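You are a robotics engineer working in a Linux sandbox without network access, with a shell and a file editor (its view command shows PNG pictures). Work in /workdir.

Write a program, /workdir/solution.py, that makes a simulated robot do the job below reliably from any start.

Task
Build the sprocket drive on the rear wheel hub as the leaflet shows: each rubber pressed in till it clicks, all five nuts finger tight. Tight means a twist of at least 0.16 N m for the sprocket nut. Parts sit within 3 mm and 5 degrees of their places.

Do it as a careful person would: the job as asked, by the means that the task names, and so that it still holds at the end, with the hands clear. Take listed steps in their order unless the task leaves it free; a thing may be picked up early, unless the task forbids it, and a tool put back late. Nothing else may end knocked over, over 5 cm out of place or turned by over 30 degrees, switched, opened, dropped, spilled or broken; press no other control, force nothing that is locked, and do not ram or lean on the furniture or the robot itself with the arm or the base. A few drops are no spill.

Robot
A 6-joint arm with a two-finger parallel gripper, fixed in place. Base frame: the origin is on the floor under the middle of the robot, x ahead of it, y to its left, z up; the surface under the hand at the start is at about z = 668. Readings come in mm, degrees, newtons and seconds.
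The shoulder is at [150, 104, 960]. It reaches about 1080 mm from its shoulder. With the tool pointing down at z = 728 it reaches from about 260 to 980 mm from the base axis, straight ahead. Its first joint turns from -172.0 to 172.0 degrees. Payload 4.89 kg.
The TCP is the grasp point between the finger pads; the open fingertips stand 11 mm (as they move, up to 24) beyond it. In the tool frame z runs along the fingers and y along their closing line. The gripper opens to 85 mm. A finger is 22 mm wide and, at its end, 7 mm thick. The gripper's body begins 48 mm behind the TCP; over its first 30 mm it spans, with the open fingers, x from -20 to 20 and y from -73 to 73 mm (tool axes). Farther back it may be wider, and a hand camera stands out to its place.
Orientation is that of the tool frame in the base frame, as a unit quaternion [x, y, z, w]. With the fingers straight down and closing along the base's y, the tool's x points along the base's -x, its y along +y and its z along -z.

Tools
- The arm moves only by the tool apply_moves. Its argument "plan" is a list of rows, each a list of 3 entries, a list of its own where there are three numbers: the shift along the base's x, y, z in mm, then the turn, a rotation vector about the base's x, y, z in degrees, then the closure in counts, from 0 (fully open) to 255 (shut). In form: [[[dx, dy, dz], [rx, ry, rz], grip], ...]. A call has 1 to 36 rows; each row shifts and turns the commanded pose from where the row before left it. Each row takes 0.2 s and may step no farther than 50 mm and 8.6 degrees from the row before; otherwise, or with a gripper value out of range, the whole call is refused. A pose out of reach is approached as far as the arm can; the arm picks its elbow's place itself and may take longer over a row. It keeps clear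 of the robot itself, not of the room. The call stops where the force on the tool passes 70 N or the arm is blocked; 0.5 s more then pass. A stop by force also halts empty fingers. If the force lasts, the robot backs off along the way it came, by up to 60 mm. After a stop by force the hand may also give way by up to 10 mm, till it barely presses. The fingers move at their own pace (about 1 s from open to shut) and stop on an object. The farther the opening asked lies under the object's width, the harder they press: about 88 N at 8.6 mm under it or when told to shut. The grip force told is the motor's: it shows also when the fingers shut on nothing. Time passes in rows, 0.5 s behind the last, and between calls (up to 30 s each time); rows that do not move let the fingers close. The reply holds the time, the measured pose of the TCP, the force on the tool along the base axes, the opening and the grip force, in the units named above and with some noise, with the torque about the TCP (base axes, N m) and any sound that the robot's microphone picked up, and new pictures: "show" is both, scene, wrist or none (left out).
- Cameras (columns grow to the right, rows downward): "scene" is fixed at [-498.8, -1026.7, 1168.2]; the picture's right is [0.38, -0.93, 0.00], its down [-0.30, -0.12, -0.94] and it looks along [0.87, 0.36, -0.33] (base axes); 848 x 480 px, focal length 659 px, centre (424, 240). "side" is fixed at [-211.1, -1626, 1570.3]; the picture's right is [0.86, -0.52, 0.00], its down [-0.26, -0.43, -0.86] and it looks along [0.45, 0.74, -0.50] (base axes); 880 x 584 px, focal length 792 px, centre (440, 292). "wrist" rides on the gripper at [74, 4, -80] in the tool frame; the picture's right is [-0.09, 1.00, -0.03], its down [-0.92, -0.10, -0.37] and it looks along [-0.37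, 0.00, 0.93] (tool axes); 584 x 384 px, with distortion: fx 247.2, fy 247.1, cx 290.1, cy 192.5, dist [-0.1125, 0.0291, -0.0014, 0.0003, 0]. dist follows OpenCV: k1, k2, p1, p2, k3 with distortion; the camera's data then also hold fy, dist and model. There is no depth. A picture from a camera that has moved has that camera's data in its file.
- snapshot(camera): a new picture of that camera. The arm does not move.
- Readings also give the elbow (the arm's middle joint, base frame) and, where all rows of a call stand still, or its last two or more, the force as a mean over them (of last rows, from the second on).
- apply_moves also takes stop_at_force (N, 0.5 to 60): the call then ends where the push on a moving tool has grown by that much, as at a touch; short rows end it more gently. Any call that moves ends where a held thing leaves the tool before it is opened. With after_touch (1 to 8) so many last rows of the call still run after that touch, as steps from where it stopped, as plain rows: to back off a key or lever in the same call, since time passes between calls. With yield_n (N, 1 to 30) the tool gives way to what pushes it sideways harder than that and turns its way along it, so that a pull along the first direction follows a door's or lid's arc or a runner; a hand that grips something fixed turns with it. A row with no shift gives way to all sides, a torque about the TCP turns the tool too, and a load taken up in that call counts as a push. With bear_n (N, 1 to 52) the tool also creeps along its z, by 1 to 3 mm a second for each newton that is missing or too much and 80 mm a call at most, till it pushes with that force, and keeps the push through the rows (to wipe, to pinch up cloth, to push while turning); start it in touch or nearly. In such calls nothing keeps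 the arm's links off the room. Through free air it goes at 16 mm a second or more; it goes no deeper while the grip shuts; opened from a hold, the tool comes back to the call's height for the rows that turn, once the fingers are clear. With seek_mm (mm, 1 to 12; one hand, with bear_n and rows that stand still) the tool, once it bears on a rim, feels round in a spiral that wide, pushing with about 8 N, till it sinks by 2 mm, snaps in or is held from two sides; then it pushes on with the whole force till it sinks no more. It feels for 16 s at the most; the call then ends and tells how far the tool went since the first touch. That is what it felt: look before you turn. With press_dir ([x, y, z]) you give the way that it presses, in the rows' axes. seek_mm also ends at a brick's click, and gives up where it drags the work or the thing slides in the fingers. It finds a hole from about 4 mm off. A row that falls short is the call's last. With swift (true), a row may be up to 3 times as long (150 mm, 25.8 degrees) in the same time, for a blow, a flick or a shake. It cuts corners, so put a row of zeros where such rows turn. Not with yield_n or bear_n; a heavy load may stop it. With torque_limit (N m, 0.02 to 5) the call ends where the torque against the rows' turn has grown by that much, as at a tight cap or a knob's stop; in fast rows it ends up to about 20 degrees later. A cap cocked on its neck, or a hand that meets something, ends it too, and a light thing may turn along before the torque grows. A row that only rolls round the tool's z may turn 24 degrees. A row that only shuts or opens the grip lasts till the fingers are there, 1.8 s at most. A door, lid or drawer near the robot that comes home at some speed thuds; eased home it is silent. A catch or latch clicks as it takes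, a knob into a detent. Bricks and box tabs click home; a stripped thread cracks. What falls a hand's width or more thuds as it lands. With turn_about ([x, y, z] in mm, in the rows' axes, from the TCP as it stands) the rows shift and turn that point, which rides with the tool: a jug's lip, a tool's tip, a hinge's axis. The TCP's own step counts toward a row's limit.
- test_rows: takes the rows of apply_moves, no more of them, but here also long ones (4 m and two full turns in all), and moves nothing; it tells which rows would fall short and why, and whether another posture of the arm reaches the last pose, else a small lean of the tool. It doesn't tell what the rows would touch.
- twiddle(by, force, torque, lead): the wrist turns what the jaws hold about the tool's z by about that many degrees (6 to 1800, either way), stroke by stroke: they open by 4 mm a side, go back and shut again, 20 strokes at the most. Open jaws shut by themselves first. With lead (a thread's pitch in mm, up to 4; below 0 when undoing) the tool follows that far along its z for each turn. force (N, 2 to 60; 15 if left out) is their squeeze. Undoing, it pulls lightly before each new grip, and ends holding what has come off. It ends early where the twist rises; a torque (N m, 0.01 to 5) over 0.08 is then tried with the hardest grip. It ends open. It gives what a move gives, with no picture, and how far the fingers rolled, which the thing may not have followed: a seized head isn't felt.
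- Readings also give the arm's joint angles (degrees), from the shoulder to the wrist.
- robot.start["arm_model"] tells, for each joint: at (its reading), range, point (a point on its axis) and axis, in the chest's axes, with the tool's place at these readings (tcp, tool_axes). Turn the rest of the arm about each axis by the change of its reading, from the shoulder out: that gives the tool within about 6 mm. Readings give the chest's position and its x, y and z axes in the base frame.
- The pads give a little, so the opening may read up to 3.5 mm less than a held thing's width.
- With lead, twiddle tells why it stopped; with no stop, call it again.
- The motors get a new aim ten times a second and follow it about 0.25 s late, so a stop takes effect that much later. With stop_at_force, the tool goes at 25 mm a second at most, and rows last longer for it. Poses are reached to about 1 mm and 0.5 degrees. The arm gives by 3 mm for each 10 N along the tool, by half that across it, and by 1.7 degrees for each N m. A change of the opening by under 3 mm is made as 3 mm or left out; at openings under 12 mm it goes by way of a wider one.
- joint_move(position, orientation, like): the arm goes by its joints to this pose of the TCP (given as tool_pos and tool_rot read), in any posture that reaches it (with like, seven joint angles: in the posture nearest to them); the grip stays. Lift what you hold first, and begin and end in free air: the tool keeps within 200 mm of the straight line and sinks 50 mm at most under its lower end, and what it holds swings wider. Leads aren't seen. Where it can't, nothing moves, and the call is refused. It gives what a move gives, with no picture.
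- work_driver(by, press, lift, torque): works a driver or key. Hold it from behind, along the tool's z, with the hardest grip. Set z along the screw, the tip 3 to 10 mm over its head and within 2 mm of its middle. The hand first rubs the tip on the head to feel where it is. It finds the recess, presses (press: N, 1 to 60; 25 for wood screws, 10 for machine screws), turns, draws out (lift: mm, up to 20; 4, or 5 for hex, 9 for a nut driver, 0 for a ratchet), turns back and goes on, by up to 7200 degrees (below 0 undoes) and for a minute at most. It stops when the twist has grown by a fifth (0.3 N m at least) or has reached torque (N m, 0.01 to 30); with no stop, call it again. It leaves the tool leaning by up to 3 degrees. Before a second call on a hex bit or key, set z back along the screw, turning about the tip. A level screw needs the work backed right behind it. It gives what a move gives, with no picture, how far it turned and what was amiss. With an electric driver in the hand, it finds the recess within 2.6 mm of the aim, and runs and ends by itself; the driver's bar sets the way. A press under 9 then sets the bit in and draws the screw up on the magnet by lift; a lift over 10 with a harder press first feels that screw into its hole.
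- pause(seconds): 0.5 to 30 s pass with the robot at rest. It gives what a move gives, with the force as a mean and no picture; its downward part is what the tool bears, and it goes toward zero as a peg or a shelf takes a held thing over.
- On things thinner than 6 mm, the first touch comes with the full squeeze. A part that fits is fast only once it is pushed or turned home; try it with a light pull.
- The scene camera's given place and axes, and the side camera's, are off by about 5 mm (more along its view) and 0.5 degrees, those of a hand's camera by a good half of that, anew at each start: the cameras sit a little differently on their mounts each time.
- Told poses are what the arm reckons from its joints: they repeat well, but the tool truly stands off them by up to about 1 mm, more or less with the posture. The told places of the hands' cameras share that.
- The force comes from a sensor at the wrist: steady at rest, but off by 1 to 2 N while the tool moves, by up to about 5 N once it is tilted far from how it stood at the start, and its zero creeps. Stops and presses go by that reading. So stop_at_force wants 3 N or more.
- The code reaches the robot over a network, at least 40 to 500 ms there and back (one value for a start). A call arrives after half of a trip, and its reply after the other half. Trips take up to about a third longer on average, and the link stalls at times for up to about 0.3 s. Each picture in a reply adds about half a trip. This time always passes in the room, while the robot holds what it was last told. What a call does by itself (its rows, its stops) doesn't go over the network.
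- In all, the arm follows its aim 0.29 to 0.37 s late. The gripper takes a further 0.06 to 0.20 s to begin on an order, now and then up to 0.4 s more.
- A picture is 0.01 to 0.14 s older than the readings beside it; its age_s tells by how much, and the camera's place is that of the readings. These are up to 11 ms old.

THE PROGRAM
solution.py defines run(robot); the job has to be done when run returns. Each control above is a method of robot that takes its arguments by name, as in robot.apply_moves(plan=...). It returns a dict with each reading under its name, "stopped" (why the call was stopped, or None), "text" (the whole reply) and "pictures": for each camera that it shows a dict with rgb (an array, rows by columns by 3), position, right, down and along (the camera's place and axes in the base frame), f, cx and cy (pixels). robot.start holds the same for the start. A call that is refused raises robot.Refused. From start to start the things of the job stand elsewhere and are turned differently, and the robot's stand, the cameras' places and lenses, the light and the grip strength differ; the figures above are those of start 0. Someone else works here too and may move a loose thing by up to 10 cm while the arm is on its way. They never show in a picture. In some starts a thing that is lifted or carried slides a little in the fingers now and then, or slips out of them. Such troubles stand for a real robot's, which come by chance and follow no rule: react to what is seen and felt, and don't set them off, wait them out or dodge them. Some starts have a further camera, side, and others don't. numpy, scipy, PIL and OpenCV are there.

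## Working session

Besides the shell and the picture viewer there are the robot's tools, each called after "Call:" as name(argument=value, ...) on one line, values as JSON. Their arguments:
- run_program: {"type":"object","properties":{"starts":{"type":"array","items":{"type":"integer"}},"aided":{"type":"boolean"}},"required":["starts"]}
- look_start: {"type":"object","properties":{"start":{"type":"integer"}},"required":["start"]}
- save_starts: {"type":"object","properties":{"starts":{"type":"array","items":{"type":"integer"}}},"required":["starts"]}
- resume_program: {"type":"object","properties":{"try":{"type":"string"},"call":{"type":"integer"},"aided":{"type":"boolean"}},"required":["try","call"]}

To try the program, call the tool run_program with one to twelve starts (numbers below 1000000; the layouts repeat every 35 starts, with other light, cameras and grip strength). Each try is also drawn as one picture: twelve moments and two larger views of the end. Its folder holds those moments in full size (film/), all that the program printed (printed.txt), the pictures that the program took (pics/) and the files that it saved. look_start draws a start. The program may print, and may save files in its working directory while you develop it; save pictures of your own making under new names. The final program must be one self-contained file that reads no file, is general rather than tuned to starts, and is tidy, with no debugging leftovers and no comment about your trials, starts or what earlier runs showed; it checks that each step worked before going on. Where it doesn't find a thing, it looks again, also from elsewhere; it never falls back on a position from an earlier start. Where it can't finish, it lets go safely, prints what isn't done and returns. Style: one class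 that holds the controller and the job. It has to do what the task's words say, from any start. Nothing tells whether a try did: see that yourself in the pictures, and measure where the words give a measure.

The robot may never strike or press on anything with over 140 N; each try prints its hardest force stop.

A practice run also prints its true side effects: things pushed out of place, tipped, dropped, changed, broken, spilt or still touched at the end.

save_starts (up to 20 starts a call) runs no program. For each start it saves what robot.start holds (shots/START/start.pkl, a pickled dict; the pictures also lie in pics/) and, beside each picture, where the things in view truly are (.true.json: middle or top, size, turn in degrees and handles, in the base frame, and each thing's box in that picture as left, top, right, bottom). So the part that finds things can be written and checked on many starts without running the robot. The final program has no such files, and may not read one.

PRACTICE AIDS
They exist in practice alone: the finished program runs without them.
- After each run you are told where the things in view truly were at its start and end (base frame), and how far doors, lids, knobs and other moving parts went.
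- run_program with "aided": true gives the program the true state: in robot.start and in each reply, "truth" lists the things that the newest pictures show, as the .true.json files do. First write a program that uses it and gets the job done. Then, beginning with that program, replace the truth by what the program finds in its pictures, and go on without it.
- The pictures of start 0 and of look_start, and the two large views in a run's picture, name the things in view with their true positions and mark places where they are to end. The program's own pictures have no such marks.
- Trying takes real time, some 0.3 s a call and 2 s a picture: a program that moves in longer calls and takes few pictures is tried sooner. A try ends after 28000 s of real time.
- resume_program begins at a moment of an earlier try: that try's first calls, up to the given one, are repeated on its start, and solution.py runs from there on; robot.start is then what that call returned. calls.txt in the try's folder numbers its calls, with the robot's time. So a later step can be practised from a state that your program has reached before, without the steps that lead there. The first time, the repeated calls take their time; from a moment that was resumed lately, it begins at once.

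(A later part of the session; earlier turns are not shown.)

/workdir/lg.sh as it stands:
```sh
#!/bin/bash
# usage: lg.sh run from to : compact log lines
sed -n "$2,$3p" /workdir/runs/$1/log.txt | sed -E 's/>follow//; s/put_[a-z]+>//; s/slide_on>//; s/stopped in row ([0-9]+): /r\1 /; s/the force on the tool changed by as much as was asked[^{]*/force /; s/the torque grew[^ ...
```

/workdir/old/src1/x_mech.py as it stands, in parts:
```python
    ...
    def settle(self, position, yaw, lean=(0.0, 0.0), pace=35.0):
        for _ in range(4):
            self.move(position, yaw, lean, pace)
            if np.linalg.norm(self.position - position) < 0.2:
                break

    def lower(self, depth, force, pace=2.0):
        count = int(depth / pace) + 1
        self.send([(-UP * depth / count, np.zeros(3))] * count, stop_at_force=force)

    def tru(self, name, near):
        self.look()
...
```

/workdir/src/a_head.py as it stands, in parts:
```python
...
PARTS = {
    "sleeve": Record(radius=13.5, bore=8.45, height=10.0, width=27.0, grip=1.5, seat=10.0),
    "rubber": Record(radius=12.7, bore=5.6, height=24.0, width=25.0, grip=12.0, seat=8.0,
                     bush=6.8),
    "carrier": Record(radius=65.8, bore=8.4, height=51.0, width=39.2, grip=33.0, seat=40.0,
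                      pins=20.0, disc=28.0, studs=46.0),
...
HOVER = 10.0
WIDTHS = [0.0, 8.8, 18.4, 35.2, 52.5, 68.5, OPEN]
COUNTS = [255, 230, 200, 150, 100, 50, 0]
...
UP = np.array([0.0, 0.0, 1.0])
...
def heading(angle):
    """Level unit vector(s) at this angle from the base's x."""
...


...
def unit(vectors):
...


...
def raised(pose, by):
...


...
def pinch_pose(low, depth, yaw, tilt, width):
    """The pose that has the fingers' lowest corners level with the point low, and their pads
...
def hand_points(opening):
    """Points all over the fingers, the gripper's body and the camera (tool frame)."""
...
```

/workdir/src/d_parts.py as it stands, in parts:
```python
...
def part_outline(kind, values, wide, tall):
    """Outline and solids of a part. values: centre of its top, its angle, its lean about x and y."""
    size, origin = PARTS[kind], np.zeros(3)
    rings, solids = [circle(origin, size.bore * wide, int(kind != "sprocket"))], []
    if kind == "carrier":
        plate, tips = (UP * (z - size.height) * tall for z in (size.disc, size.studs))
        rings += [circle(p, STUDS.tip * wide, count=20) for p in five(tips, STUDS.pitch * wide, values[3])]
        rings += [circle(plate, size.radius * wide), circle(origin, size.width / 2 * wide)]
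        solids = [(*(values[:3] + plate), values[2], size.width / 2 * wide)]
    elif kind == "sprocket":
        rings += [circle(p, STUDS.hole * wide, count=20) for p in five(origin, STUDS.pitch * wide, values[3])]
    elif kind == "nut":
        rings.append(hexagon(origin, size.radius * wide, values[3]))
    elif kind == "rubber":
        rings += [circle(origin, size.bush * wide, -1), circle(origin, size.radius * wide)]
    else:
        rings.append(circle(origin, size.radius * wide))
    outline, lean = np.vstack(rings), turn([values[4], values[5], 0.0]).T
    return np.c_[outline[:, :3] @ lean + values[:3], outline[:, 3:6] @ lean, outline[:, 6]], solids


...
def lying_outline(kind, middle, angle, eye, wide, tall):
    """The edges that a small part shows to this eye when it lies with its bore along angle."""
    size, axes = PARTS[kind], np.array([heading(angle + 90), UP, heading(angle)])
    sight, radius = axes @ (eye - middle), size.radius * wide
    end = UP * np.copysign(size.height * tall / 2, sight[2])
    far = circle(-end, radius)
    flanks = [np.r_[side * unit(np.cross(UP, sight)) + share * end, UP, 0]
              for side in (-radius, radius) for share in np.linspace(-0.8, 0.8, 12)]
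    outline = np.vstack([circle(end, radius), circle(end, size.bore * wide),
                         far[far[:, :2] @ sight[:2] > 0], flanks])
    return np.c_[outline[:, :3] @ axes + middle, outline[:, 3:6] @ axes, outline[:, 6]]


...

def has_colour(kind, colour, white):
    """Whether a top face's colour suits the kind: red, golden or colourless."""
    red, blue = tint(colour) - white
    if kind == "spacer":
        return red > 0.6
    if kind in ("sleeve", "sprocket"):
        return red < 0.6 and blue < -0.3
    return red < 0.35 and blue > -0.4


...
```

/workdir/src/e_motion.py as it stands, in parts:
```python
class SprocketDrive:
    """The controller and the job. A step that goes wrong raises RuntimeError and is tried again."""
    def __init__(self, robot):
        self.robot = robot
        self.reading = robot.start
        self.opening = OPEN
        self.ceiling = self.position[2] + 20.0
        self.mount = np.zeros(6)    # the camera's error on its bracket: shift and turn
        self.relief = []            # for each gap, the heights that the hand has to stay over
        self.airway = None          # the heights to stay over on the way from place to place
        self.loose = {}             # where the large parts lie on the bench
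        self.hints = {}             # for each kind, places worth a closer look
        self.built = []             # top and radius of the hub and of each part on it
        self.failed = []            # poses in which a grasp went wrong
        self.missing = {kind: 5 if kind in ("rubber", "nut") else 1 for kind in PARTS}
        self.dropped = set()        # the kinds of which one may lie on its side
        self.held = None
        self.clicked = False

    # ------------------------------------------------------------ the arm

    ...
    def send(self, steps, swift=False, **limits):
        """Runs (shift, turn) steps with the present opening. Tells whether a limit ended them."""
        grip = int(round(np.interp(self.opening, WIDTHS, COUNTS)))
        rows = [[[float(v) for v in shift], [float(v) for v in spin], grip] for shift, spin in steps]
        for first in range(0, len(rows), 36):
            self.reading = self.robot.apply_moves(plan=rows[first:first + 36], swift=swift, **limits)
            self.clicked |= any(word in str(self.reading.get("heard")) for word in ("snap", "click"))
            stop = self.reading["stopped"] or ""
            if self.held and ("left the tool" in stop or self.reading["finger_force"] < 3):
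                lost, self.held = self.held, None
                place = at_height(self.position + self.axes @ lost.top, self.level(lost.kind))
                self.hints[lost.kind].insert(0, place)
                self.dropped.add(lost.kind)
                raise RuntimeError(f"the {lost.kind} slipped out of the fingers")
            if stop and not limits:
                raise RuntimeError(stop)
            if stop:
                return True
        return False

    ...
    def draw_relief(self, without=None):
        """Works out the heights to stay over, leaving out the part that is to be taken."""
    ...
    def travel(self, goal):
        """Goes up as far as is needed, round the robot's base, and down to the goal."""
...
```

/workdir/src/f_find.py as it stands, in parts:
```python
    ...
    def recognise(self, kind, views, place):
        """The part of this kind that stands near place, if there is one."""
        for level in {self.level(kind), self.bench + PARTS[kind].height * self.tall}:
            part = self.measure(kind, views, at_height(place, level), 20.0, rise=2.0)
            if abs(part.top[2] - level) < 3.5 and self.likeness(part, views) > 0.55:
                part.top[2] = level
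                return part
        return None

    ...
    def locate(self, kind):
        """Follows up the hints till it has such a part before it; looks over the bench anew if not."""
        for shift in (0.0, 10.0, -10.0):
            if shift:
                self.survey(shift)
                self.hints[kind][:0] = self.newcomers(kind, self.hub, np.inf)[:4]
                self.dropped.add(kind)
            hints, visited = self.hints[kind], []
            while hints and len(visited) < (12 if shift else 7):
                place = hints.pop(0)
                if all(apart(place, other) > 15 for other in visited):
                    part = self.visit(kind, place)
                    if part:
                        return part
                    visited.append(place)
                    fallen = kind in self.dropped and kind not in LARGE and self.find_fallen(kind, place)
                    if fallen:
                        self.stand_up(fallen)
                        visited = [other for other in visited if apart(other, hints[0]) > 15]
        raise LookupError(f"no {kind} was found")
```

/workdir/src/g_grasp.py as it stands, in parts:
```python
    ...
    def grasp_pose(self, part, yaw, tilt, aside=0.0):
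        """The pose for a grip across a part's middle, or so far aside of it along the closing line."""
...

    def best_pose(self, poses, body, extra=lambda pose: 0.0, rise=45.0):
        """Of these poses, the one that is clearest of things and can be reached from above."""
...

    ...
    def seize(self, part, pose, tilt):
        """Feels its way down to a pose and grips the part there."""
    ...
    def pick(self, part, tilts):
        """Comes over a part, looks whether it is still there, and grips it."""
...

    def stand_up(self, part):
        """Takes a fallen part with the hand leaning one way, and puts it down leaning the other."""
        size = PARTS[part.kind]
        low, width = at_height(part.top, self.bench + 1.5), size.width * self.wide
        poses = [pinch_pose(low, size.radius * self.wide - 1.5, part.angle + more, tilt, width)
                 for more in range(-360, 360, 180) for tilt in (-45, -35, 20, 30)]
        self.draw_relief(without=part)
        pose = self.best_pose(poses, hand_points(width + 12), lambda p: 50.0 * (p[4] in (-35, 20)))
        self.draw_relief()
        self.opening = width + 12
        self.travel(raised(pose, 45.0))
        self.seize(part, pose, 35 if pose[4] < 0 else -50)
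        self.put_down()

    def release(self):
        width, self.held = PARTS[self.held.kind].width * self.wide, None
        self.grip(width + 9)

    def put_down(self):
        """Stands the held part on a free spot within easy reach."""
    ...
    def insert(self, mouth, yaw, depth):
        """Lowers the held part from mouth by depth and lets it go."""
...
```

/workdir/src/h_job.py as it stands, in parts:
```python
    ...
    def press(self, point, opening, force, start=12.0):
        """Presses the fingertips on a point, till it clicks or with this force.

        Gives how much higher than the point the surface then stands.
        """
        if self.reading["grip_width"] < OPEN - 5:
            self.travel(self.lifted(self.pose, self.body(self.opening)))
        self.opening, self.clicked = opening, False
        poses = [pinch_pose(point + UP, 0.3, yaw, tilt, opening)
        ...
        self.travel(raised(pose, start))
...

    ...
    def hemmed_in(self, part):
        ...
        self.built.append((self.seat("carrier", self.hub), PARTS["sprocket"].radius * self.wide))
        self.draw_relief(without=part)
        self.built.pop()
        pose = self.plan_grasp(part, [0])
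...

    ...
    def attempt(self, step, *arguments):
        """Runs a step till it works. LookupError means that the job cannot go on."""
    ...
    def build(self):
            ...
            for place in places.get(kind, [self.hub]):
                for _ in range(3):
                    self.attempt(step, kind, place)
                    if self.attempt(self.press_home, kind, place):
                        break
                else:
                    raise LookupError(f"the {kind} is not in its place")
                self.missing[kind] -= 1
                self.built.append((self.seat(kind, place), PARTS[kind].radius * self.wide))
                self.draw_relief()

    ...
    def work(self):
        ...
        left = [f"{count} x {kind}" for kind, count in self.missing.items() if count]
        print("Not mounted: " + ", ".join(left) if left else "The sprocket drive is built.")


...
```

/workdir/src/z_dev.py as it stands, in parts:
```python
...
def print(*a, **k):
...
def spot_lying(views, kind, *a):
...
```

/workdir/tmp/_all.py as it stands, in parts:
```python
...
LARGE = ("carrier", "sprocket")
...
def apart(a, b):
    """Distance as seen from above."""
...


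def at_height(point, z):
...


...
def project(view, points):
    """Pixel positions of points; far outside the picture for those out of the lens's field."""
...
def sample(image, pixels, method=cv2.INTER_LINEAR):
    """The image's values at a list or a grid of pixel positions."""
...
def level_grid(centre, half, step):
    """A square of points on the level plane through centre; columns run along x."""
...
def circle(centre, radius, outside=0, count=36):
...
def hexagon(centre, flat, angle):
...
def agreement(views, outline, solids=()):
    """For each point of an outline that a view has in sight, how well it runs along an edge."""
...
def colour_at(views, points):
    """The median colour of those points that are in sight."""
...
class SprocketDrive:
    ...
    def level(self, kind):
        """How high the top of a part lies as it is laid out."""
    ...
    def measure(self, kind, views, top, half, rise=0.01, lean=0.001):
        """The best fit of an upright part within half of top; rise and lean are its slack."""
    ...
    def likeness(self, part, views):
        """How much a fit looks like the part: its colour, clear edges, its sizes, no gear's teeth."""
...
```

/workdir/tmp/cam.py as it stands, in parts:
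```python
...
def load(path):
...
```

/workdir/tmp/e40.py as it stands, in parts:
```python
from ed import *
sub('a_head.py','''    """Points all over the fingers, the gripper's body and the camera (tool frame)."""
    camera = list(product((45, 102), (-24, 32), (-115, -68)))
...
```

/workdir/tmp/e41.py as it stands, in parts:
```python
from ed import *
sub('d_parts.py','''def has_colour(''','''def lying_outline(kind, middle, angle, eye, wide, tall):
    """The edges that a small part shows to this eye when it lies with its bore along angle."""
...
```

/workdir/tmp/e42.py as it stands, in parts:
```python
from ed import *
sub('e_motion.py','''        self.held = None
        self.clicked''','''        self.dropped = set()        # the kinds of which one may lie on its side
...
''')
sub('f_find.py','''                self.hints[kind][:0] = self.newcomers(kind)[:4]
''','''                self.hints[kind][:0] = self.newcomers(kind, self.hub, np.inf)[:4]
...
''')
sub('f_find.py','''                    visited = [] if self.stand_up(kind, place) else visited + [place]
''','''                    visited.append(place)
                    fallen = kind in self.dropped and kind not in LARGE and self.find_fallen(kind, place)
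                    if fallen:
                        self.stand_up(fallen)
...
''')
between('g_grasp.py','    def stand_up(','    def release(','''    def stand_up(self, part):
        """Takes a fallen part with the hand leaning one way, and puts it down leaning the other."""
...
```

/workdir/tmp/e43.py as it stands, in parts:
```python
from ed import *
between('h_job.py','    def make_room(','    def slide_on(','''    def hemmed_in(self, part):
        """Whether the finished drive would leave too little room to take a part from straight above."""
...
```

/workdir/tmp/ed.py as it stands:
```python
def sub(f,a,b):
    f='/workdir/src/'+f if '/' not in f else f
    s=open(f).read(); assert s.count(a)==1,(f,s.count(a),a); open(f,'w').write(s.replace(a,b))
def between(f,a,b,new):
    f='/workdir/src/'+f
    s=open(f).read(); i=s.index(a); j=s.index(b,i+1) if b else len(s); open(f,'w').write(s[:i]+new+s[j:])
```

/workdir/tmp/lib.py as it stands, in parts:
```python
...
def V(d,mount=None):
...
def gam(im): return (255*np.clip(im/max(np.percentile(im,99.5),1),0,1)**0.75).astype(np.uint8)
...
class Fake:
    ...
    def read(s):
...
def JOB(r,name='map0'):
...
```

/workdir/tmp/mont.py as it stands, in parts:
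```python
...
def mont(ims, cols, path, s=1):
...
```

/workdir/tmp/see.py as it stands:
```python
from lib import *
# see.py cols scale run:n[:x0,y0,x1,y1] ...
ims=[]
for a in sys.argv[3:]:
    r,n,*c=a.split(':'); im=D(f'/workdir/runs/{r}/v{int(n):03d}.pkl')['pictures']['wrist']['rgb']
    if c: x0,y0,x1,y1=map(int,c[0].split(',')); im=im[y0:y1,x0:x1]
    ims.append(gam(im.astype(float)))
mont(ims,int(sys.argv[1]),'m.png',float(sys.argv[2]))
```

View /workdir/runs/016_start1/film.png

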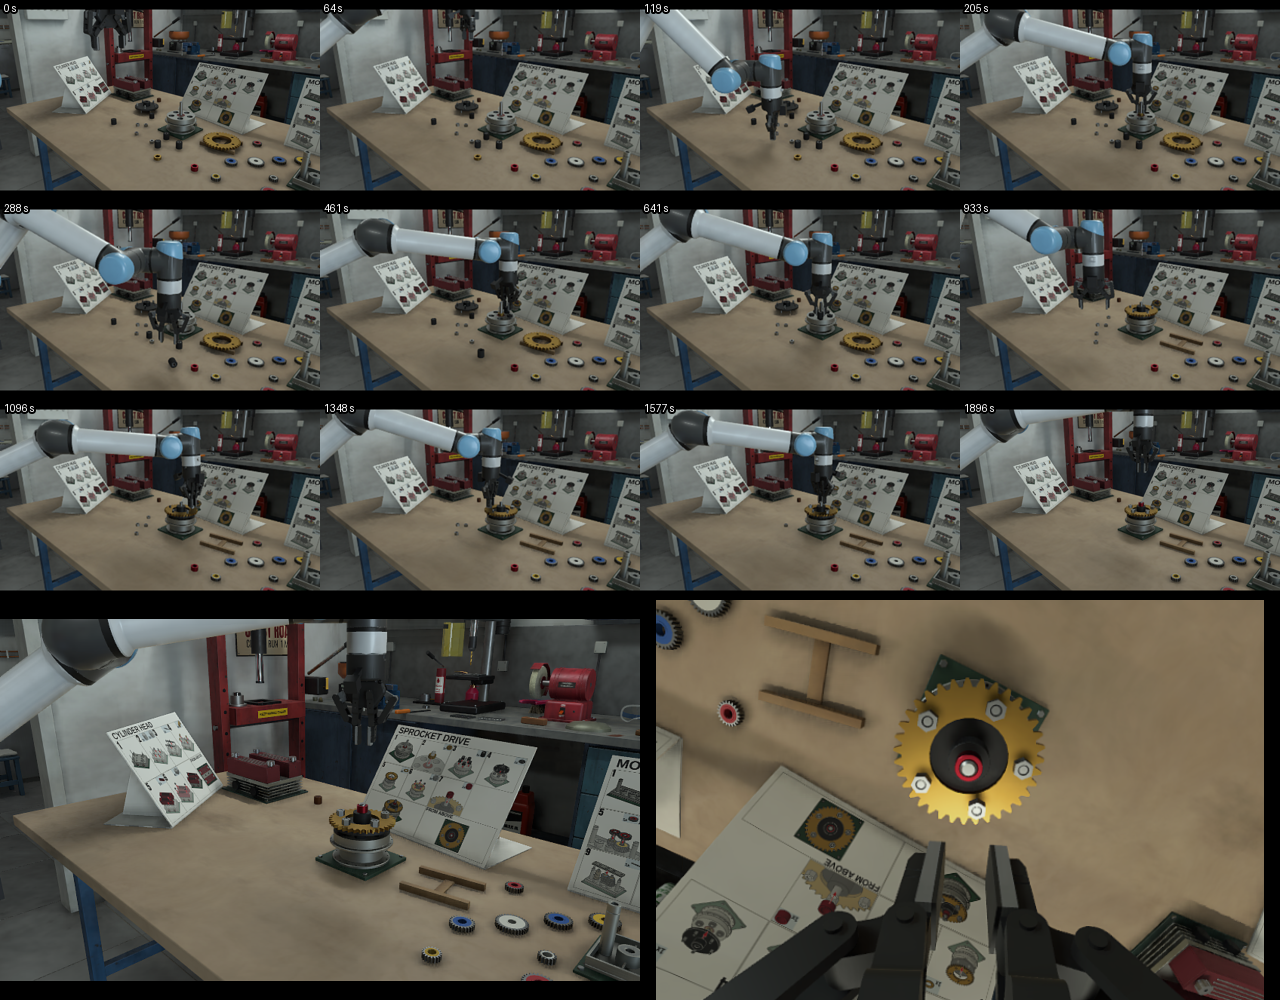

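```bash
cd /workdir; ./lg.sh 016_start24 368 375; echo; ./lg.sh 016_start24 474 479; echo; ./lg.sh 016_start24 580 606;  echo; ./lg.sh 016_start24 872 880; echo;  ./lg.sh 016_start24 903 925
```

```text
 measure rubber q0.87 d[-36.56 136.78 -46.65] a48.0 err[-0.02 0.19 0.15] yaw-70.0 tilt0
 likeness rubber 0.91
259 t675 travel d[-43.64 134.29 6.64] j-61.2 F[0.6, -1.6, 0.7] T[0.12] w44.7 f0.1 
260 t676 seize>settle d[-43.64 134.29 6.64] j-61.1 F[0.5, -1.6, 0.6] T[0.12] w34.8 f0.1 
261 t681 seize>feel d[-43.44 134.09 -36.16] j-61.1 F[0.6, -1.4, 0.5] T[0.12] w34.8 f0.1 
262 t683 seize>grip d[-43.24 134.19 -36.96] j-61.1 F[0.2, -1.8, 0.9] T[0.11] w24.3 f53.9 
263 t690 put_down>travel d[-183.94 108.69 14.34] j105.7 F[1.1, -1.7, 0.2] T[0.19] w10.8 f0.1 STOP r30 the held thing left the tool; the commanded pose is now the measured
PRINT Trying again: the rubber slipped out of the fingers.

 measure rubber q0.91 d[-209.99 -110.56 -45.67] a8.0 err[-0.45 -0.15 1.13] yaw28.0 tilt0
339 t842 take>pick>seize>settle d[-209.84 -110.81 10.44] j-87.9 F[0.2, -0.1, 0.9] T[0.0] w35.1 f0.1 
340 t848 take>pick>seize>feel d[-209.64 -111.01 -35.06] j-87.9 F[0.1, 0.2, 0.7] T[0.01] w35.1 f0.0 
341 t850 take>pick>seize>grip d[-209.64 -111.01 -34.96] j-87.9 F[0.2, 0.2, 0.9] T[0.0] w23.1 f53.9 
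342 t851 hover_over>travel d[-178.24 -93.01 22.14] j-76.1 F[0.3, -0.7, 0.4] T[0.01] w11.1 f0.0 STOP r5 the held thing left the tool; the commanded pose is now the measure
PRINT Trying again: the rubber slipped out of the fingers.

412 t1003 take>locate>visit>look_round>travel d[-178.44 -141.31 94.04] j84.9 F[0.5, -0.2, 0.5] T[0.0] w84.9 f0.1 
 look v147 take>locate>visit>look_round>look
414 t1010 take>locate>visit>look_round>travel d[-178.24 -141.21 93.84] j-84.7 F[0.3, -0.4, 0.7] T[0.0] w84.9 f0.1 
 look v148 take>locate>visit>look_round>look
 measure rubber q0.70 d[-178.78 -140.76 -47.07] a16.0 err[-0.24 0.64 -0.26] yaw66.0 tilt180
 likeness rubber 0.65
416 t1013 take>pick>travel d[-178.94 -141.31 10.84] j-85.3 F[0.5, -0.2, 1.0] T[0.01] w46.8 f0.0 
 look v149 take>pick>look
 measure rubber q0.36 d[-179.07 -141.04 -45.67] a12.0 err[-0.53 0.37 1.13] yaw66.0 tilt180
PRINT Trying again: the rubber is no longer where it was.
418 t1016 take>locate>visit>look_round>travel d[-178.44 -140.51 93.94] j-85.1 F[0.4, -0.3, 0.2] T[-0.01] w84.9 f0.0 
 look v150 take>locate>visit>look_round>look
420 t1022 take>locate>visit>look_round>travel d[-178.24 -140.41 94.44] j85.0 F[0.5, -0.4, 0.6] T[0.01] w84.9 f0.1 
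 look v151 take>locate>visit>look_round>look
 measure rubber q0.73 d[-178.77 -140.83 -46.74] a44.0 err[-0.23 0.57 0.06] yaw66.0 tilt180
 likeness rubber 0.64
422 t1025 take>pick>travel d[-179.14 -141.21 10.44] j86.6 F[0.0, -0.2, 1.1] T[0.0] w46.8 f0.1 
 look v152 take>pick>look
 measure rubber q0.70 d[-178.31 -140.63 -45.67] a16.0 err[0.22 0.78 1.13] yaw66.0 tilt180
424 t1027 take>pick>seize>settle d[-177.94 -140.21 10.54] j87.2 F[0.0, -0.2, 1.0] T[0.0] w34.8 f0.1 
425 t1028 take>pick>seize>settle d[-177.94 -140.21 10.54] j87.2 F[0.2, -0.2, 0.9] T[0.0] w34.8 f0.1 
426 t1029 take>pick>seize>settle d[-178.84 -140.71 10.54] j87.1 F[0.7, -0.1, 1.1] T[-0.01] w34.8 f0.0 
427 t1030 take>pick>seize>settle d[-178.84 -140.61 10.44] j87.1 F[0.7, -0.3, 1.1] T[0.0] w34.8 f0.0 
428 t1035 take>pick>seize>feel d[-178.84 -140.71 -35.96] j87.1 F[0.6, 0.1, 0.8] T[0.0] w34.8 f0.0 
429 t1037 take>pick>seize>grip d[-178.84 -140.71 -35.86] j87.1 F[0.4, 0.3, 0.9] T[0.0] w23.7 f53.6 
430 t1038 hover_over>travel d[-169.04 -135.31 20.84] j87.0 F[-0.2, -0.5, 0.6] T[0.0] w10.8 f0.1 STOP r4 the held thing left the tool; the commanded pose is now the measur
PRINT Trying again: the rubber slipped out of the fingers.

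591 t1439 take>locate>visit>look_round>travel d[-326.14 -29.01 93.54] j-84.9 F[0.5, 0.0, 0.4] T[0.0] w85.2 f0.1 
 look v216 take>locate>visit>look_round>look
 measure rubber q0.74 d[-325.61 -28.95 -46.34] a36.0 
 likeness rubber 0.64
593 t1442 take>pick>travel d[-325.14 -29.01 10.84] j-81.5 F[0.1, 0.3, 1.1] T[0.01] w46.5 f0.1 
 look v217 take>pick>look
 measure rubber q0.00 d[-325.61 -28.95 -45.67] a0.0 err[ 0.92 -77.55 0.13] yaw9.0 tilt178
PRINT Trying again: the rubber is no longer where it was.
595 t1445 take>locate>visit>look_round>travel d[-325.44 -28.91 94.34] j-84.9 F[0.2, -0.4, 0.1] T[-0.02] w85.2 f0.0 

607 t1477 take>locate>visit>look_round>travel d[-327.64 64.49 94.64] j85.0 F[0.1, -0.1, -0.1] T[0.0] w85.2 f0.1 
 look v224 take>locate>visit>look_round>look
609 t1483 take>locate>visit>look_round>travel d[-327.64 64.49 94.54] j-85.0 F[0.0, 0.0, 0.4] T[0.0] w85.2 f0.0 
 look v225 take>locate>visit>look_round>look
 measure rubber q0.68 d[-326.58 64.83 -46.17] a48.0 err[-0.05 0.24 0.63] yaw11.0 tilt180
 likeness rubber 0.61
611 t1487 take>pick>travel d[-326.24 64.49 10.24] j-89.6 F[0.3, 0.1, 0.8] T[0.0] w46.5 f0.0 
 look v226 take>pick>look
 measure rubber q0.29 d[-326.89 64.56 -45.67] a8.0 err[-0.35 -0.04 1.13] yaw11.0 tilt180
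PRINT Trying again: the rubber is no longer where it was.
613 t1490 take>locate>visit>look_round>travel d[-326.24 65.09 95.04] j-84.8 F[0.3, 0.1, 0.2] T[0.01] w85.2 f0.0 
 look v227 take>locate>visit>look_round>look
615 t1496 take>locate>visit>look_round>travel d[-326.44 65.29 94.84] j85.2 F[0.3, -0.1, 0.5] T[-0.01] w85.2 f0.0 
 look v228 take>locate>visit>look_round>look
 measure rubber q0.74 d[-326.74 64.76 -46.6 ] a28.0 err[-0.2 0.16 0.2 ] yaw11.0 tilt180
 likeness rubber 0.64
617 t1500 take>pick>travel d[-326.64 64.79 10.64] j80.4 F[0.1, 0.2, 0.8] T[0.0] w46.5 f0.1 
 look v229 take>pick>look
 measure rubber q0.64 d[-326.14 65.16 -45.67] a24.0 err[0.4 0.57 1.13] yaw11.0 tilt180
619 t1501 take>pick>seize>settle d[-326.44 65.09 10.54] j80.2 F[0.4, 0.4, 1.1] T[0.0] w35.1 f0.0 
620 t1506 take>pick>seize>feel d[-326.44 65.09 -35.76] j80.3 F[0.4, -0.2, 1.0] T[0.01] w35.1 f0.1 
621 t1508 take>pick>seize>grip d[-326.54 65.19 -35.76] j80.3 F[0.4, 0.1, 1.1] T[0.01] w24.0 f54.0 
622 t1513 hover_over>travel d[ 19.36 -35.51 44.74] j17.9 F[0.4, 0.1, 0.7] T[0.01] w24.0 f53.5 
```

```bash
cd /workdir; grep -n "excess" runs/016_start24/log.txt | tr -s ' ' | tr '\n' ';'; echo; grep -A1 "hover_over>look" runs/016_start{24,18,1,11}/log.txt | grep measure | sed -E 's/runs.016_start//; s/.log.txt-//; s/ lean\[[^]]*\]//; s/ d\[[^]]*\]//; s/ +/ /g' | awk '{print $1,$3,$4,$NF}' | tr '\n' ';'; cd tmp; python3 see.py 6 2 016_start24:149:240,170,350,280 016_start24:152:240,170,350,280 016_start24:226:240,170,350,280 016_start24:229:240,170,350,280 016_start24:224:240,120,350,230 015_start18:31:240,170,350,280
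```

```text
363: excess -0.1 clicked False;418: excess 0.0 clicked True;465: excess 0.0 clicked True;568: excess 0.1 clicked True;640: excess -0.5 clicked False;952: excess -0.5 clicked False;1033: excess -0.1 clicked False;1065: excess 0.3 clicked False;1072: excess -0.3 clicked False;1080: excess 0.1 clicked False;1203: excess -0.2 clicked False;1275: excess -0.6 clicked False;1346: excess 0.0 clicked False;1477: excess -0.1 clicked False;1795: excess -0.1 clicked False;1926: excess -0.1 clicked False;
24 sleeve q0.86 tilt0;24 rubber q0.82 tilt1;24 rubber q0.74 tilt0;24 rubber q0.72 tilt1;24 rubber q0.39 tilt180;24 rubber q0.48 tilt180;24 carrier q0.75 a46.3;24 sprocket q0.90 a46.1;24 nut q0.72 a17.9;24 nut q0.73 tilt0;24 nut q0.64 a17.1;24 nut q0.74 a15.6;24 nut q0.77 tilt1;24 spacer q0.57 tilt180;18 sleeve q0.86 tilt0;18 rubber q0.63 tilt1;18 rubber q0.14 tilt180;18 rubber q0.58 a24.0;18 rubber q0.60 a40.0;18 rubber q0.53 a12.0;18 carrier q0.73 a46.8;18 sprocket q0.84 a47.0;18 nut q0.80 a49.9;18 nut q0.75 tilt0;18 nut q0.63 tilt1;18 nut q0.78 a52.5;18 nut q0.64 tilt1;18 spacer q0.85 tilt180;1 sleeve q0.49 tilt1;1 rubber q0.75 tilt0;1 rubber q0.88 tilt0;1 rubber q0.78 tilt1;1 rubber q0.40 tilt179;1 rubber q0.74 tilt0;1 carrier q0.82 tilt0;1 sprocket q0.92 tilt0;1 nut q0.94 tilt0;1 nut q0.63 a46.1;1 nut q0.67 a41.7;1 nut q0.61 tilt0;1 nut q0.63 tilt1;1 spacer q0.86 a16.0;11 sleeve q0.62 tilt0;11 rubber q0.86 tilt0;11 rubber q0.18 tilt179;11 rubber q0.80 a28.0;11 rubber q0.59 a44.0;11 rubber q0.78 a8.0;11 carrier q0.83 a2.4;11 sprocket q0.82 a2.2;11 nut q0.88 a36.5;11 nut q0.82 tilt1;11 nut q0.84 tilt0;11 nut q0.73 a46.5;11 nut q0.77 tilt1;11 spacer q0.36 tilt0;
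```

View /workdir/tmp/m.png

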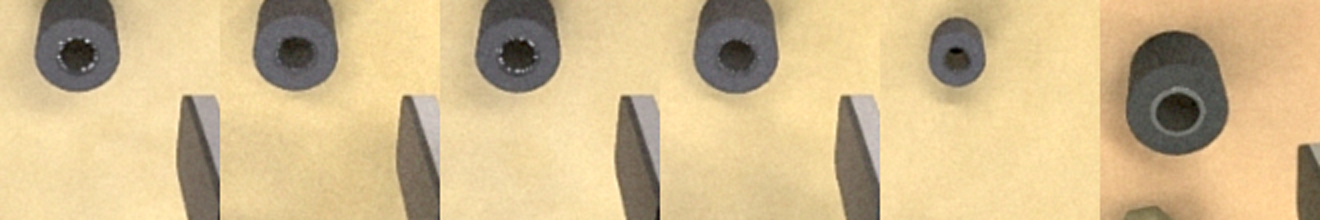

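```bash
cd /workdir; for s in 18 1 11; do grep "excess" runs/016_start$s/log.txt | sed -n 2,6p | tr -s ' ' | tr '\n' ';'; echo; done; ./lg.sh 016_start24 626 641; echo; ./lg.sh 016_start24 560 568; echo;  for f in runs/01[2-5]*/log.txt; do grep "excess" $f | sed -n 2,6p | awk '{printf "%s/%s ", $2, substr($4,1,1)}'; echo -n "| "; done
```

```text
 excess 0.2 clicked True; excess -0.5 clicked False; excess 0.1 clicked True; excess -0.1 clicked True; excess -0.1 clicked True;
 excess 1.0 clicked True; excess 0.5 clicked True; excess 0.7 clicked True; excess -0.4 clicked False; excess 0.6 clicked True;
 excess 0.1 clicked True; excess -0.5 clicked False; excess -0.0 clicked True; excess 0.3 clicked True; excess -0.1 clicked True;
446 t1070 insert>feel d[-27.54 -28.81 23.84] j-91.9 F[0.4, -0.4, 3.3] T[0.01] w23.1 f54.1 
447 t1072 insert>release>grip d[-27.64 -28.91 23.14] j-91.9 F[0.6, -0.2, 1.9] T[0.02] w32.1 f0.4 
448 t1074 press_home>press>travel d[-27.14 -29.01 54.94] j-92.0 F[0.4, -0.4, -0.1] T[-0.01] w32.1 f0.1 
449 t1076 press_home>press>travel d[-27.94 -29.11 44.84] j-95.7 F[0.5, -0.1, 0.8] T[0.0] w0.0 f41.4 
450 t1077 press_home>press>settle d[-27.94 -29.11 45.04] j-96.2 F[0.2, -0.1, 0.9] T[0.0] w0.0 f41.4 
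451 t1080 press_home>press>feel d[-27.74 -29.41 31.44] j-96.2 F[0.2, 0.2, 1.1] T[0.02] w0.0 f41.0 STOP r11 force 
452 t1081 press_home>press>rise d[-27.74 -29.41 31.34] j-96.2 F[-1.4, 1.8, 9.8] T[0.01] w0.0 f43.1 
453 t1083 press_home>press>rise d[-27.74 -29.41 31.34] j-96.2 F[-3.2, 3.5, 18.8] T[0.01] w0.0 f43.7 
454 t1084 press_home>press>rise d[-27.74 -29.41 31.34] j-96.2 F[-4.4, 4.8, 25.8] T[0.02] w0.0 f44.1 
455 t1086 press_home>press>rise d[-27.74 -29.51 31.34] j-96.2 F[-6.0, 6.5, 34.6] T[0.02] w0.0 f43.8 
456 t1087 press_home>press>rise d[-27.64 -29.51 31.34] j-96.2 F[-7.6, 7.9, 43.6] T[0.02] w0.0 f43.9 
457 t1089 press_home>press>rise d[-27.64 -29.61 31.34] j-96.2 F[-9.3, 9.7, 52.5] T[0.01] w0.0 f43.4 
458 t1090 press_home>press>rise d[-27.54 -29.61 31.34] j-96.2 F[-10.4, 10.6, 57.8] T[0.03] w0.0 f43.9 
459 t1092 press_home>press>rise d[-27.54 -29.61 32.64] j-96.2 F[0.1, 0.3, 0.8] T[0.02] w0.0 f41.9 
 excess -0.5 clicked False
460 t1097 take>locate>visit>look_round>travel d[148.06 442.39 235.64] j-85.4 F[0.0, -0.1, 0.6] T[0.01] w84.9 f0.1 

400 t980 press_home>press>travel d[-35.64 17.79 44.64] j-14.2 F[0.5, -0.2, 0.9] T[0.01] w0.0 f40.1 
401 t981 press_home>press>settle d[-36.24 16.89 45.44] j-14.1 F[0.7, 0.0, 0.9] T[0.0] w0.0 f40.5 
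402 t982 press_home>press>settle d[-36.24 16.99 45.34] j-14.1 F[0.6, 0.0, 0.9] T[0.0] w0.0 f40.5 
403 t983 press_home>press>settle d[-36.14 17.49 44.24] j-14.1 F[0.6, -0.2, 0.7] T[0.0] w0.0 f40.4 
404 t986 press_home>press>feel d[-36.24 17.59 33.04] j-14.1 F[0.7, -0.5, 1.7] T[0.0] w0.0 f43.8 STOP r9 force 
405 t987 press_home>press>rise d[-35.94 17.29 32.74] j-14.1 F[-0.3, 0.3, 10.3] T[0.0] w0.0 f43.5 
406 t989 press_home>press>rise d[-35.84 17.29 31.94] j-14.2 F[-2.7, 2.7, 17.9] T[0.03] w0.0 f44.0 {'heard': 'snap'}
407 t990 press_home>press>rise d[-35.84 17.49 36.94] j-14.1 F[0.3, -0.3, 0.2] T[0.0] w0.0 f40.9 
 excess 0.1 clicked True

| | | | -0.0/T 0.1/T -0.1/T 0.2/T -0.0/F | 0.5/T | 0.4/T 0.4/T 0.3/T 0.4/T 0.4/T | 1.0/T 0.6/T 0.5/T 0.8/T 0.9/T | -0.1/T -0.3/T 0.0/T -0.5/T -0.4/T | 0.1/T 0.1/T -0.1/T 0.2/T | 0.2/T 0.2/T 0.2/T 0.2/T 0.1/T | 0.2/T 0.1/T 0.0/T -0.1/T 0.0/T | 0.3/T 0.2/T -0.0/T -0.0/T 0.2/T | 0.3/T 0.3/T 0.6/T 0.1/T 0.3/T | -0.1/T -0.1/T -0.0/T -0.1/T -0.0/T | 
```

```bash
cd /workdir; grep -n "heard" runs/014_start18/log.txt | sed -E 's/ d\[.*\{/ {/' | tr '\n' ';'; echo; cd tmp; cat > t45.py <<'E'
from lib import *
import re
rows=[]; ims={}
for r in sorted(glob.glob('/workdir/runs/01[4-6]_*')):
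    L=open(r+'/log.txt').read().split('\n')
    for i,l in enumerate(L):
        m=re.match(r'   measure (\w+) q([\d.]+) d\[([^]]*)\].*err\[([^]]*)\].*tilt(\d+)',l); v=re.match(r'   look v(\d+) (.*)',L[i-1])
        if not m or not v or np.linalg.norm(np.array(m[4].split(),float))>3: continue
        by='round' if 'look_round' in v[2] else 'pick' if 'pick' in v[2] else 'hand' if 'hover' in v[2] else None
        if not by or m[1] in LARGE or (m[1]!='rubber' and by!='hand'): continue
        n=int(v[1]); vs=[V(f'{r}/v{k:03d}.pkl') for k in ([n-1,n] if by=='round' else [n])]; S=vs[0].d['state']; top=S['hub']+np.array(m[3].split(),float); flip=int(m[5])>90
        if m[1]!='rubber':
            ims.setdefault((m[1],flip),[]).append(gam(sample(vs[0].rgb,project(vs[0],level_grid(top,22,.25)),cv2.INTER_CUBIC))); continue
        prof=np.array([[colour_at([w],circle(top,q*S['wide'])[:,:3]).mean() for q in (6.0,6.4,6.8,7.2,9.5)] for w in vs])
        rows.append((by,flip,(prof[:,:4].max(1)/prof[:,4]).max(),max(agreement([w],circle(top,7.1*S['wide'])).mean() for w in vs),r[-11:],n))
for by in ('round','pick','hand'):
    for flip in (0,1):
        a=np.array([x[2:4] for x in rows if x[0]==by and x[1]==flip]); print(by,flip,len(a),np.percentile(a,[0,5,50,95,100],axis=0).T)
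print({k:len(v) for k,v in ims.items()})
mont([i for k in sorted(ims) for i in ims[k][-3:]],6,'m.png',1.2)
E
python3 t45.py
```

```text
round 0 91 [[1.82 2.   3.57 4.57 5.3 ]
 [0.86 0.87 0.94 0.96 0.96]]
round 1 10 [[0.93 0.94 0.96 0.99 1.  ]
 [0.4  0.41 0.63 0.7  0.71]]
pick 0 84 [[1.53 1.67 2.28 6.1  6.7 ]
 [0.84 0.85 0.93 0.96 0.96]]
pick 1 8 [[0.91 0.92 0.95 0.98 0.98]
 [0.3  0.32 0.39 0.46 0.48]]
hand 0 59 [[1.38 1.53 4.73 8.17 8.92]
 [0.43 0.54 0.89 0.96 0.96]]
hand 1 5 [[ 0.89  0.9   0.97  0.99  0.99]
 [-0.06 -0.05  0.29  0.49  0.51]]
{('sleeve', False): 16, ('nut', False): 39, ('spacer', False): 7, ('spacer', True): 2}
```

View /workdir/tmp/m.png

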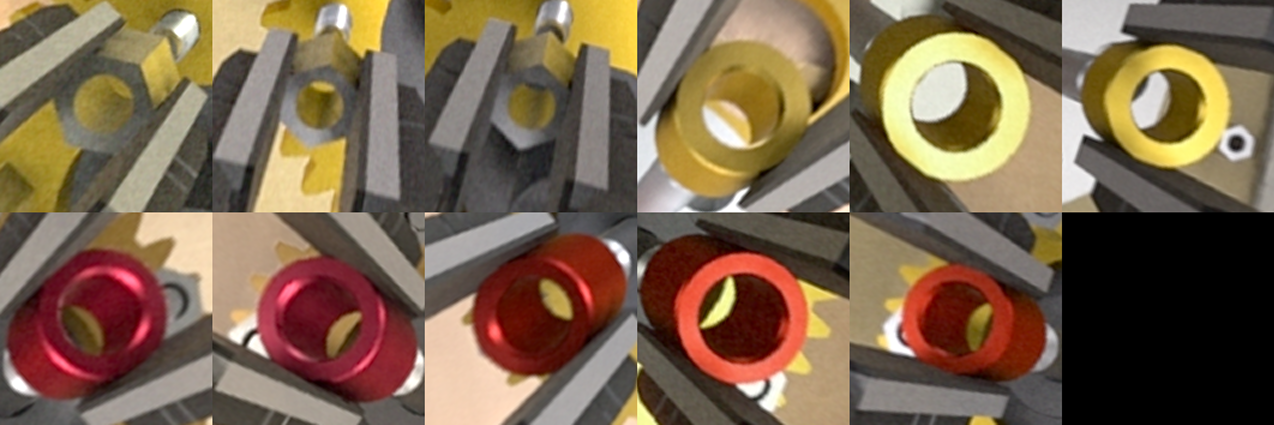

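```bash
cd /workdir; n=$(grep -n "excess" runs/014_start3/log.txt | sed -n 5p | cut -d: -f1); grep -n "heard\|excess\|PRINT" runs/014_start3/log.txt | sed -E 's/ d\[.*\{/ {/' | head -16 | cut -c1-110; cd tmp; cat > e44.py <<'E'
from ed import *
sub('d_parts.py','''    elif kind == "rubber":
        rings += [circle(origin, size.bush * wide, -1), circle(origin, size.radius * wide)]
''','')
E
python3 e44.py; cat > t46.py <<'E'
from lib import *
import re
rows=[]
for r in sorted(glob.glob('/workdir/runs/01[4-6]_*')):
    L=open(r+'/log.txt').read().split('\n'); J=JOB(r.split('/')[-1],sorted(glob.glob(r+'/map*.z'))[0].split('/')[-1][:-2])
    for i,l in enumerate(L):
        m=re.match(r'   measure (rubber) q([\d.]+) d\[([^]]*)\].*err\[([^]]*)\].*tilt(\d+)',l); v=re.match(r'   look v(\d+) (.*)',L[i-1])
        if not m or not v or np.linalg.norm(np.array(m[4].split(),float))>3: continue
        by='round' if 'look_round' in v[2] else 'pick' if 'pick' in v[2] else None
        if not by: continue
        n=int(v[1]); vs=[V(f'{r}/v{k:03d}.pkl') for k in ([n-1,n] if by=='round' else [n])]; S=vs[0].d['state']; top=S['hub']+np.array(m[3].split(),float); flip=int(m[5])>90; J.bench=S['bench']
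        p=J.measure('rubber',vs,at_height(top,J.level('rubber')),20.,rise=2. if by=='round' else .01)
        rows.append((by,flip,p.quality,apart(p.top,top),p.top[2]-J.level('rubber'),J.likeness(p,vs)))
for by in ('round','pick'):
    for flip in (0,1):
        a=np.array([x[2:] for x in rows if x[0]==by and x[1]==flip]); print(by,flip,len(a),np.percentile(a,[0,5,50,95,100],axis=0).T.round(2).tolist())
C=pickle.load(open('cands2.pkl','rb')); out=[]
for c in C:
    if c['kind']=='rubber' and not c['true'] and c['col']:
        r=c['run']; J=JOB(r,sorted(glob.glob(f'/workdir/runs/{r}/map*.z'))[0].split('/')[-1][:-2]); vs=[V(f"/workdir/runs/{r}/v{c['i']+1+j:03d}.pkl") for j in (0,1)]; J.bench=vs[0].d['state']['bench']
        p=J.measure('rubber',vs,at_height(c['part'].top,J.level('rubber')),8.,rise=2.); out.append((round(J.likeness(p,vs),2),c['name'],round(p.top[2]-J.level('rubber'),1)))
print(np.array(sorted(out)[-6:]))
E
python3 t46.py
```

```text
74:   excess -0.1 clicked False
103:95 t222 press_home>press>rise {'heard': 'snap'}
105:   excess -0.0 clicked True
118:PRINT the fingers did not close on the rubber; trying again
148:133 t303 press_home>press>rise {'heard': 'snap'}
150:   excess 0.1 clicked True
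166:PRINT the fingers did not close on the rubber; trying again
193:171 t379 press_home>press>rise {'heard': 'snap'}
195:   excess -0.1 clicked True
227:201 t438 press_home>press>rise {'heard': 'snap'}
229:PRINT stopped in row 4: the held thing left the tool; the commanded pose is now the measured one
256:226 t490 press_home>press>rise {'heard': 'snap'}
258:   excess 0.2 clicked True
290:   excess -0.0 clicked False
318:   excess 1.0 clicked False
325:   excess 0.6 clicked False
round 0 91 [[0.7, 0.75, 0.81, 0.86, 0.87], [0.01, 0.01, 0.03, 0.06, 0.11], [-1.87, -1.29, -0.7, 0.03, 0.18], [0.77, 0.79, 0.85, 0.9, 0.9]]
round 1 10 [[0.56, 0.58, 0.68, 0.78, 0.78], [0.01, 0.02, 0.03, 0.06, 0.07], [-1.28, -1.26, -0.81, -0.46, -0.35], [0.63, 0.65, 0.71, 0.78, 0.78]]
pick 0 84 [[0.57, 0.67, 0.82, 0.88, 0.89], [0.01, 0.02, 0.07, 0.14, 0.16], [-0.0, -0.0, -0.0, 0.0, 0.0], [0.69, 0.76, 0.84, 0.9, 0.93]]
pick 1 8 [[0.3, 0.32, 0.62, 0.75, 0.77], [0.01, 0.02, 0.04, 0.07, 0.08], [-0.0, -0.0, 0.0, 0.0, 0.0], [0.53, 0.54, 0.68, 0.78, 0.81]]
[['0.37' '?' '-0.3']
 ['0.38' '?' '1.6']
 ['0.4' '?' '1.2']
 ['0.47' '?' '-2.3']
 ['0.47' '?' '-1.4']
 ['0.48' '?' '-1.7']]
```

```bash
cd /workdir/tmp; cat > e45.py <<'E'
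from ed import *
sub('a_head.py','''seat=8.0,
                     bush=6.8),''','''seat=8.0),''')
sub('d_parts.py','''    far = circle(-end, radius)
    flanks = [np.r_[side * unit(np.cross(UP, sight)) + share * end, UP, 0]
              for side in (-radius, radius) for share in np.linspace(-0.8, 0.8, 12)]
    outline = np.vstack([circle(end, radius), circle(end, size.bore * wide),
                         far[far[:, :2] @ sight[:2] > 0], flanks])
''','''    near, far = (hexagon(at, radius, 30.0) if kind == "nut" else circle(at, radius) for at in (end, -end))
    flank = radius * (1.155 * heading(0.0) if kind == "nut" else unit(np.cross(UP, sight)))
    flanks = [np.r_[side + share * end, UP, 0] for side in (flank, -flank) for share in np.linspace(-0.8, 0.8, 12)]
    outline = np.vstack([near, circle(end, size.bore * wide), far[far[:, :2] @ sight[:2] > 0], flanks])
''')
sub('d_parts.py','''def has_colour(''','''def shows_bush(view, top, wide):
    """Whether a rubber has the bright rim of its steel bush on top."""
    *bush, rubber = (colour_at([view], circle(top, radius * wide)[:, :3]).mean()
                     for radius in (6.0, 6.4, 6.8, 9.5))
    return max(bush) > 1.25 * rubber


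def has_colour(''')
sub('f_find.py','''                part.top[2] = level
''','''                part.top[2] = level
                part.inverted = kind == "rubber" and not any(shows_bush(v, part.top, self.wide) for v in views)
''')
sub('f_find.py','''            hints, visited = self.hints[kind], []
            while hints and len(visited) < (12 if shift else 7):
                place = hints.pop(0)
''','''            visited = []
            while self.hints[kind] and len(visited) < (12 if shift else 7):
                place = self.hints[kind].pop(0)
''')
sub('f_find.py','''                        visited = [other for other in visited if apart(other, hints[0]) > 15]
''','''                        visited = [other for other in visited[:-1] if apart(other, self.hints[kind][0]) > 15]
''')
sub('e_motion.py','''        self.dropped = set()        # the kinds of which one may lie on its side
''','''        self.fallen = {}            # the kinds of which one may lie on its side: the way its top points
''')
sub('e_motion.py','self.dropped.add(lost.kind)','self.fallen[lost.kind] = np.zeros(3)')
sub('f_find.py','self.dropped.add(kind)','self.fallen.setdefault(kind, np.zeros(3))')
sub('f_find.py','kind in self.dropped and','kind in self.fallen and')
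between('g_grasp.py','    def stand_up(','    def release(','''    def lay_down(self, part):
        """Lays a part that stands on its head on its side, from where it can be stood up."""
        self.draw_relief(without=part)
        yaws = part.angle + 30 + np.arange(-360, 360, 60 if part.kind == "nut" else 20)
        tilt = self.tip_over(part, [self.grasp_pose(part, *choice) for choice in product(yaws, TIPPING)])
        self.fallen[part.kind] = -np.sign(tilt) * heading(self.pose[3])

    def stand_up(self, part):
        """Stands a lying part up, on its foot if it is known which end that is."""
        size = PARTS[part.kind]
        low = at_height(part.top, self.bench + 1.5)
        self.tip_over(part, [pinch_pose(low, size.radius * self.wide - 1.5, yaw, tilt, size.width * self.wide)
                             for yaw, tilt in product(part.angle + np.arange(-360, 360, 180), TIPPING)
                             if tilt * heading(yaw) @ self.fallen[part.kind] <= 0])
        self.fallen[part.kind] = np.zeros(3)

    def tip_over(self, part, poses):
        """Takes a part with the hand leaning one way and puts it down leaning the other way.

        Gives the first of the two tilts.
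        """
        self.opening = PARTS[part.kind].width * self.wide + 12
        self.draw_relief(without=part)
        pose = self.best_pose(poses, hand_points(self.opening), lambda p: -5.0 * abs(TIPPING[p[4]] - p[4]))
        self.draw_relief()
        self.travel(raised(pose, 45.0))
        self.seize(part, pose, TIPPING[pose[4]])
        self.put_down()
        return pose[4]

''')
sub('g_grasp.py','''        self.draw_relief(without=part)
        yaws = part.angle + 30''','''        yaws = part.angle + 30''')
sub('a_head.py','''WIDTHS =''','''TIPPING = {-45: 35, -35: 35, 20: -50, 30: -50}    # tilts between which a held part is tipped over
WIDTHS =''')
sub('g_grasp.py','''        for _ in range(3):
            part = self.locate(kind)
            self.hints[kind].insert(0, part.top)
            if self.pick(part, tilts):
                return
            self.put_down()
''','''        for _ in range(4):
            part = self.locate(kind)
            self.hints[kind].insert(0, part.top)
            if part.inverted:
                self.lay_down(part)
            elif self.pick(part, tilts):
                return
            else:
                self.put_down()
''')
sub('h_job.py','self.opening, self.clicked = opening, False','self.opening = opening')
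sub('h_job.py','''                for _ in range(3):
                    self.attempt(step''','''                self.clicked = False
                for _ in range(3):
                    self.attempt(step''')
sub('h_job.py','''                self.missing[kind] -= 1
''','''                self.missing[kind] -= self.clicked or kind != "rubber"
''')
sub('h_job.py','"Not mounted: "','"Not home: "')
E
python3 e45.py; cat > t47.py <<'E'
from lib import *
import re
for r in ('016_start18','016_start24'):
    L=open(f'/workdir/runs/{r}/log.txt').read().split('\n'); n=0
    for l in L:
        v=re.match(r'   look v(\d+)',l); n=int(v[1]) if v else n
        m=re.match(r'   lying nut .np.float64.([\d.]+).*array..([^]]*)',l)
        if m:
            vs=[V(f'/workdir/runs/{r}/v{k:03d}.pkl') for k in range(n-3,n+1)]; S=vs[0].d['state']
            print(m[1][:4],spot_lying(vs,'nut',np.array(m[2].split(','),float),S['wide'],S['tall']))
E
python3 t47.py; cd ..; cat > src/y_drill.py <<'E'


# practice drill: turns some parts over on purpose to exercise the recovery
_take = SprocketDrive.take
def _take2(self, kind, mouth, swing):
    done = vars(self).setdefault('_laid', set())
    if kind in ('rubber', 'nut') and kind not in done:
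        done.add(kind); self.lay_down(self.locate(kind)); print('DRILL turned', kind)
    return _take(self, kind, mouth, swing)
SprocketDrive.take = _take2
E
./mk.sh y_drill.py z_dev.py
```

```text
0.22 (np.float64(0.24244810072658463), array([ 582.66, -342.93,  761.  ]), np.float64(0.0))
0.49 (np.float64(0.5370334825447136), array([501.51, -38.32, 761.  ]), np.float64(50.0))
0.24 (np.float64(0.2521860869554322), array([ 832.04, -716.38,  740.59]), np.float64(30.0))
0.23 (np.float64(0.1870586893592764), array([ 929.54, -749.84,  740.59]), np.float64(55.0))
0.46 (np.float64(0.5159653242004002), array([ 556.46, -508.21,  740.59]), np.float64(75.0))
0.23 (np.float64(0.1923735124768034), array([ 929.54, -748.34,  740.59]), np.float64(55.0))
0.24 (np.float64(0.23964585029073002), array([ 826.93, -708.66,  740.59]), np.float64(30.0))
0.26 (np.float64(0.23900101618609865), array([ 842.47, -717.46,  740.59]), np.float64(30.0))
0.18 (np.float64(0.1867657988603192), array([ 927.75, -687.41,  740.59]), np.float64(60.0))
0.23 (np.float64(0.23883536457552382), array([ 832.72, -716.43,  740.59]), np.float64(30.0))
1461 ../solution.py
```

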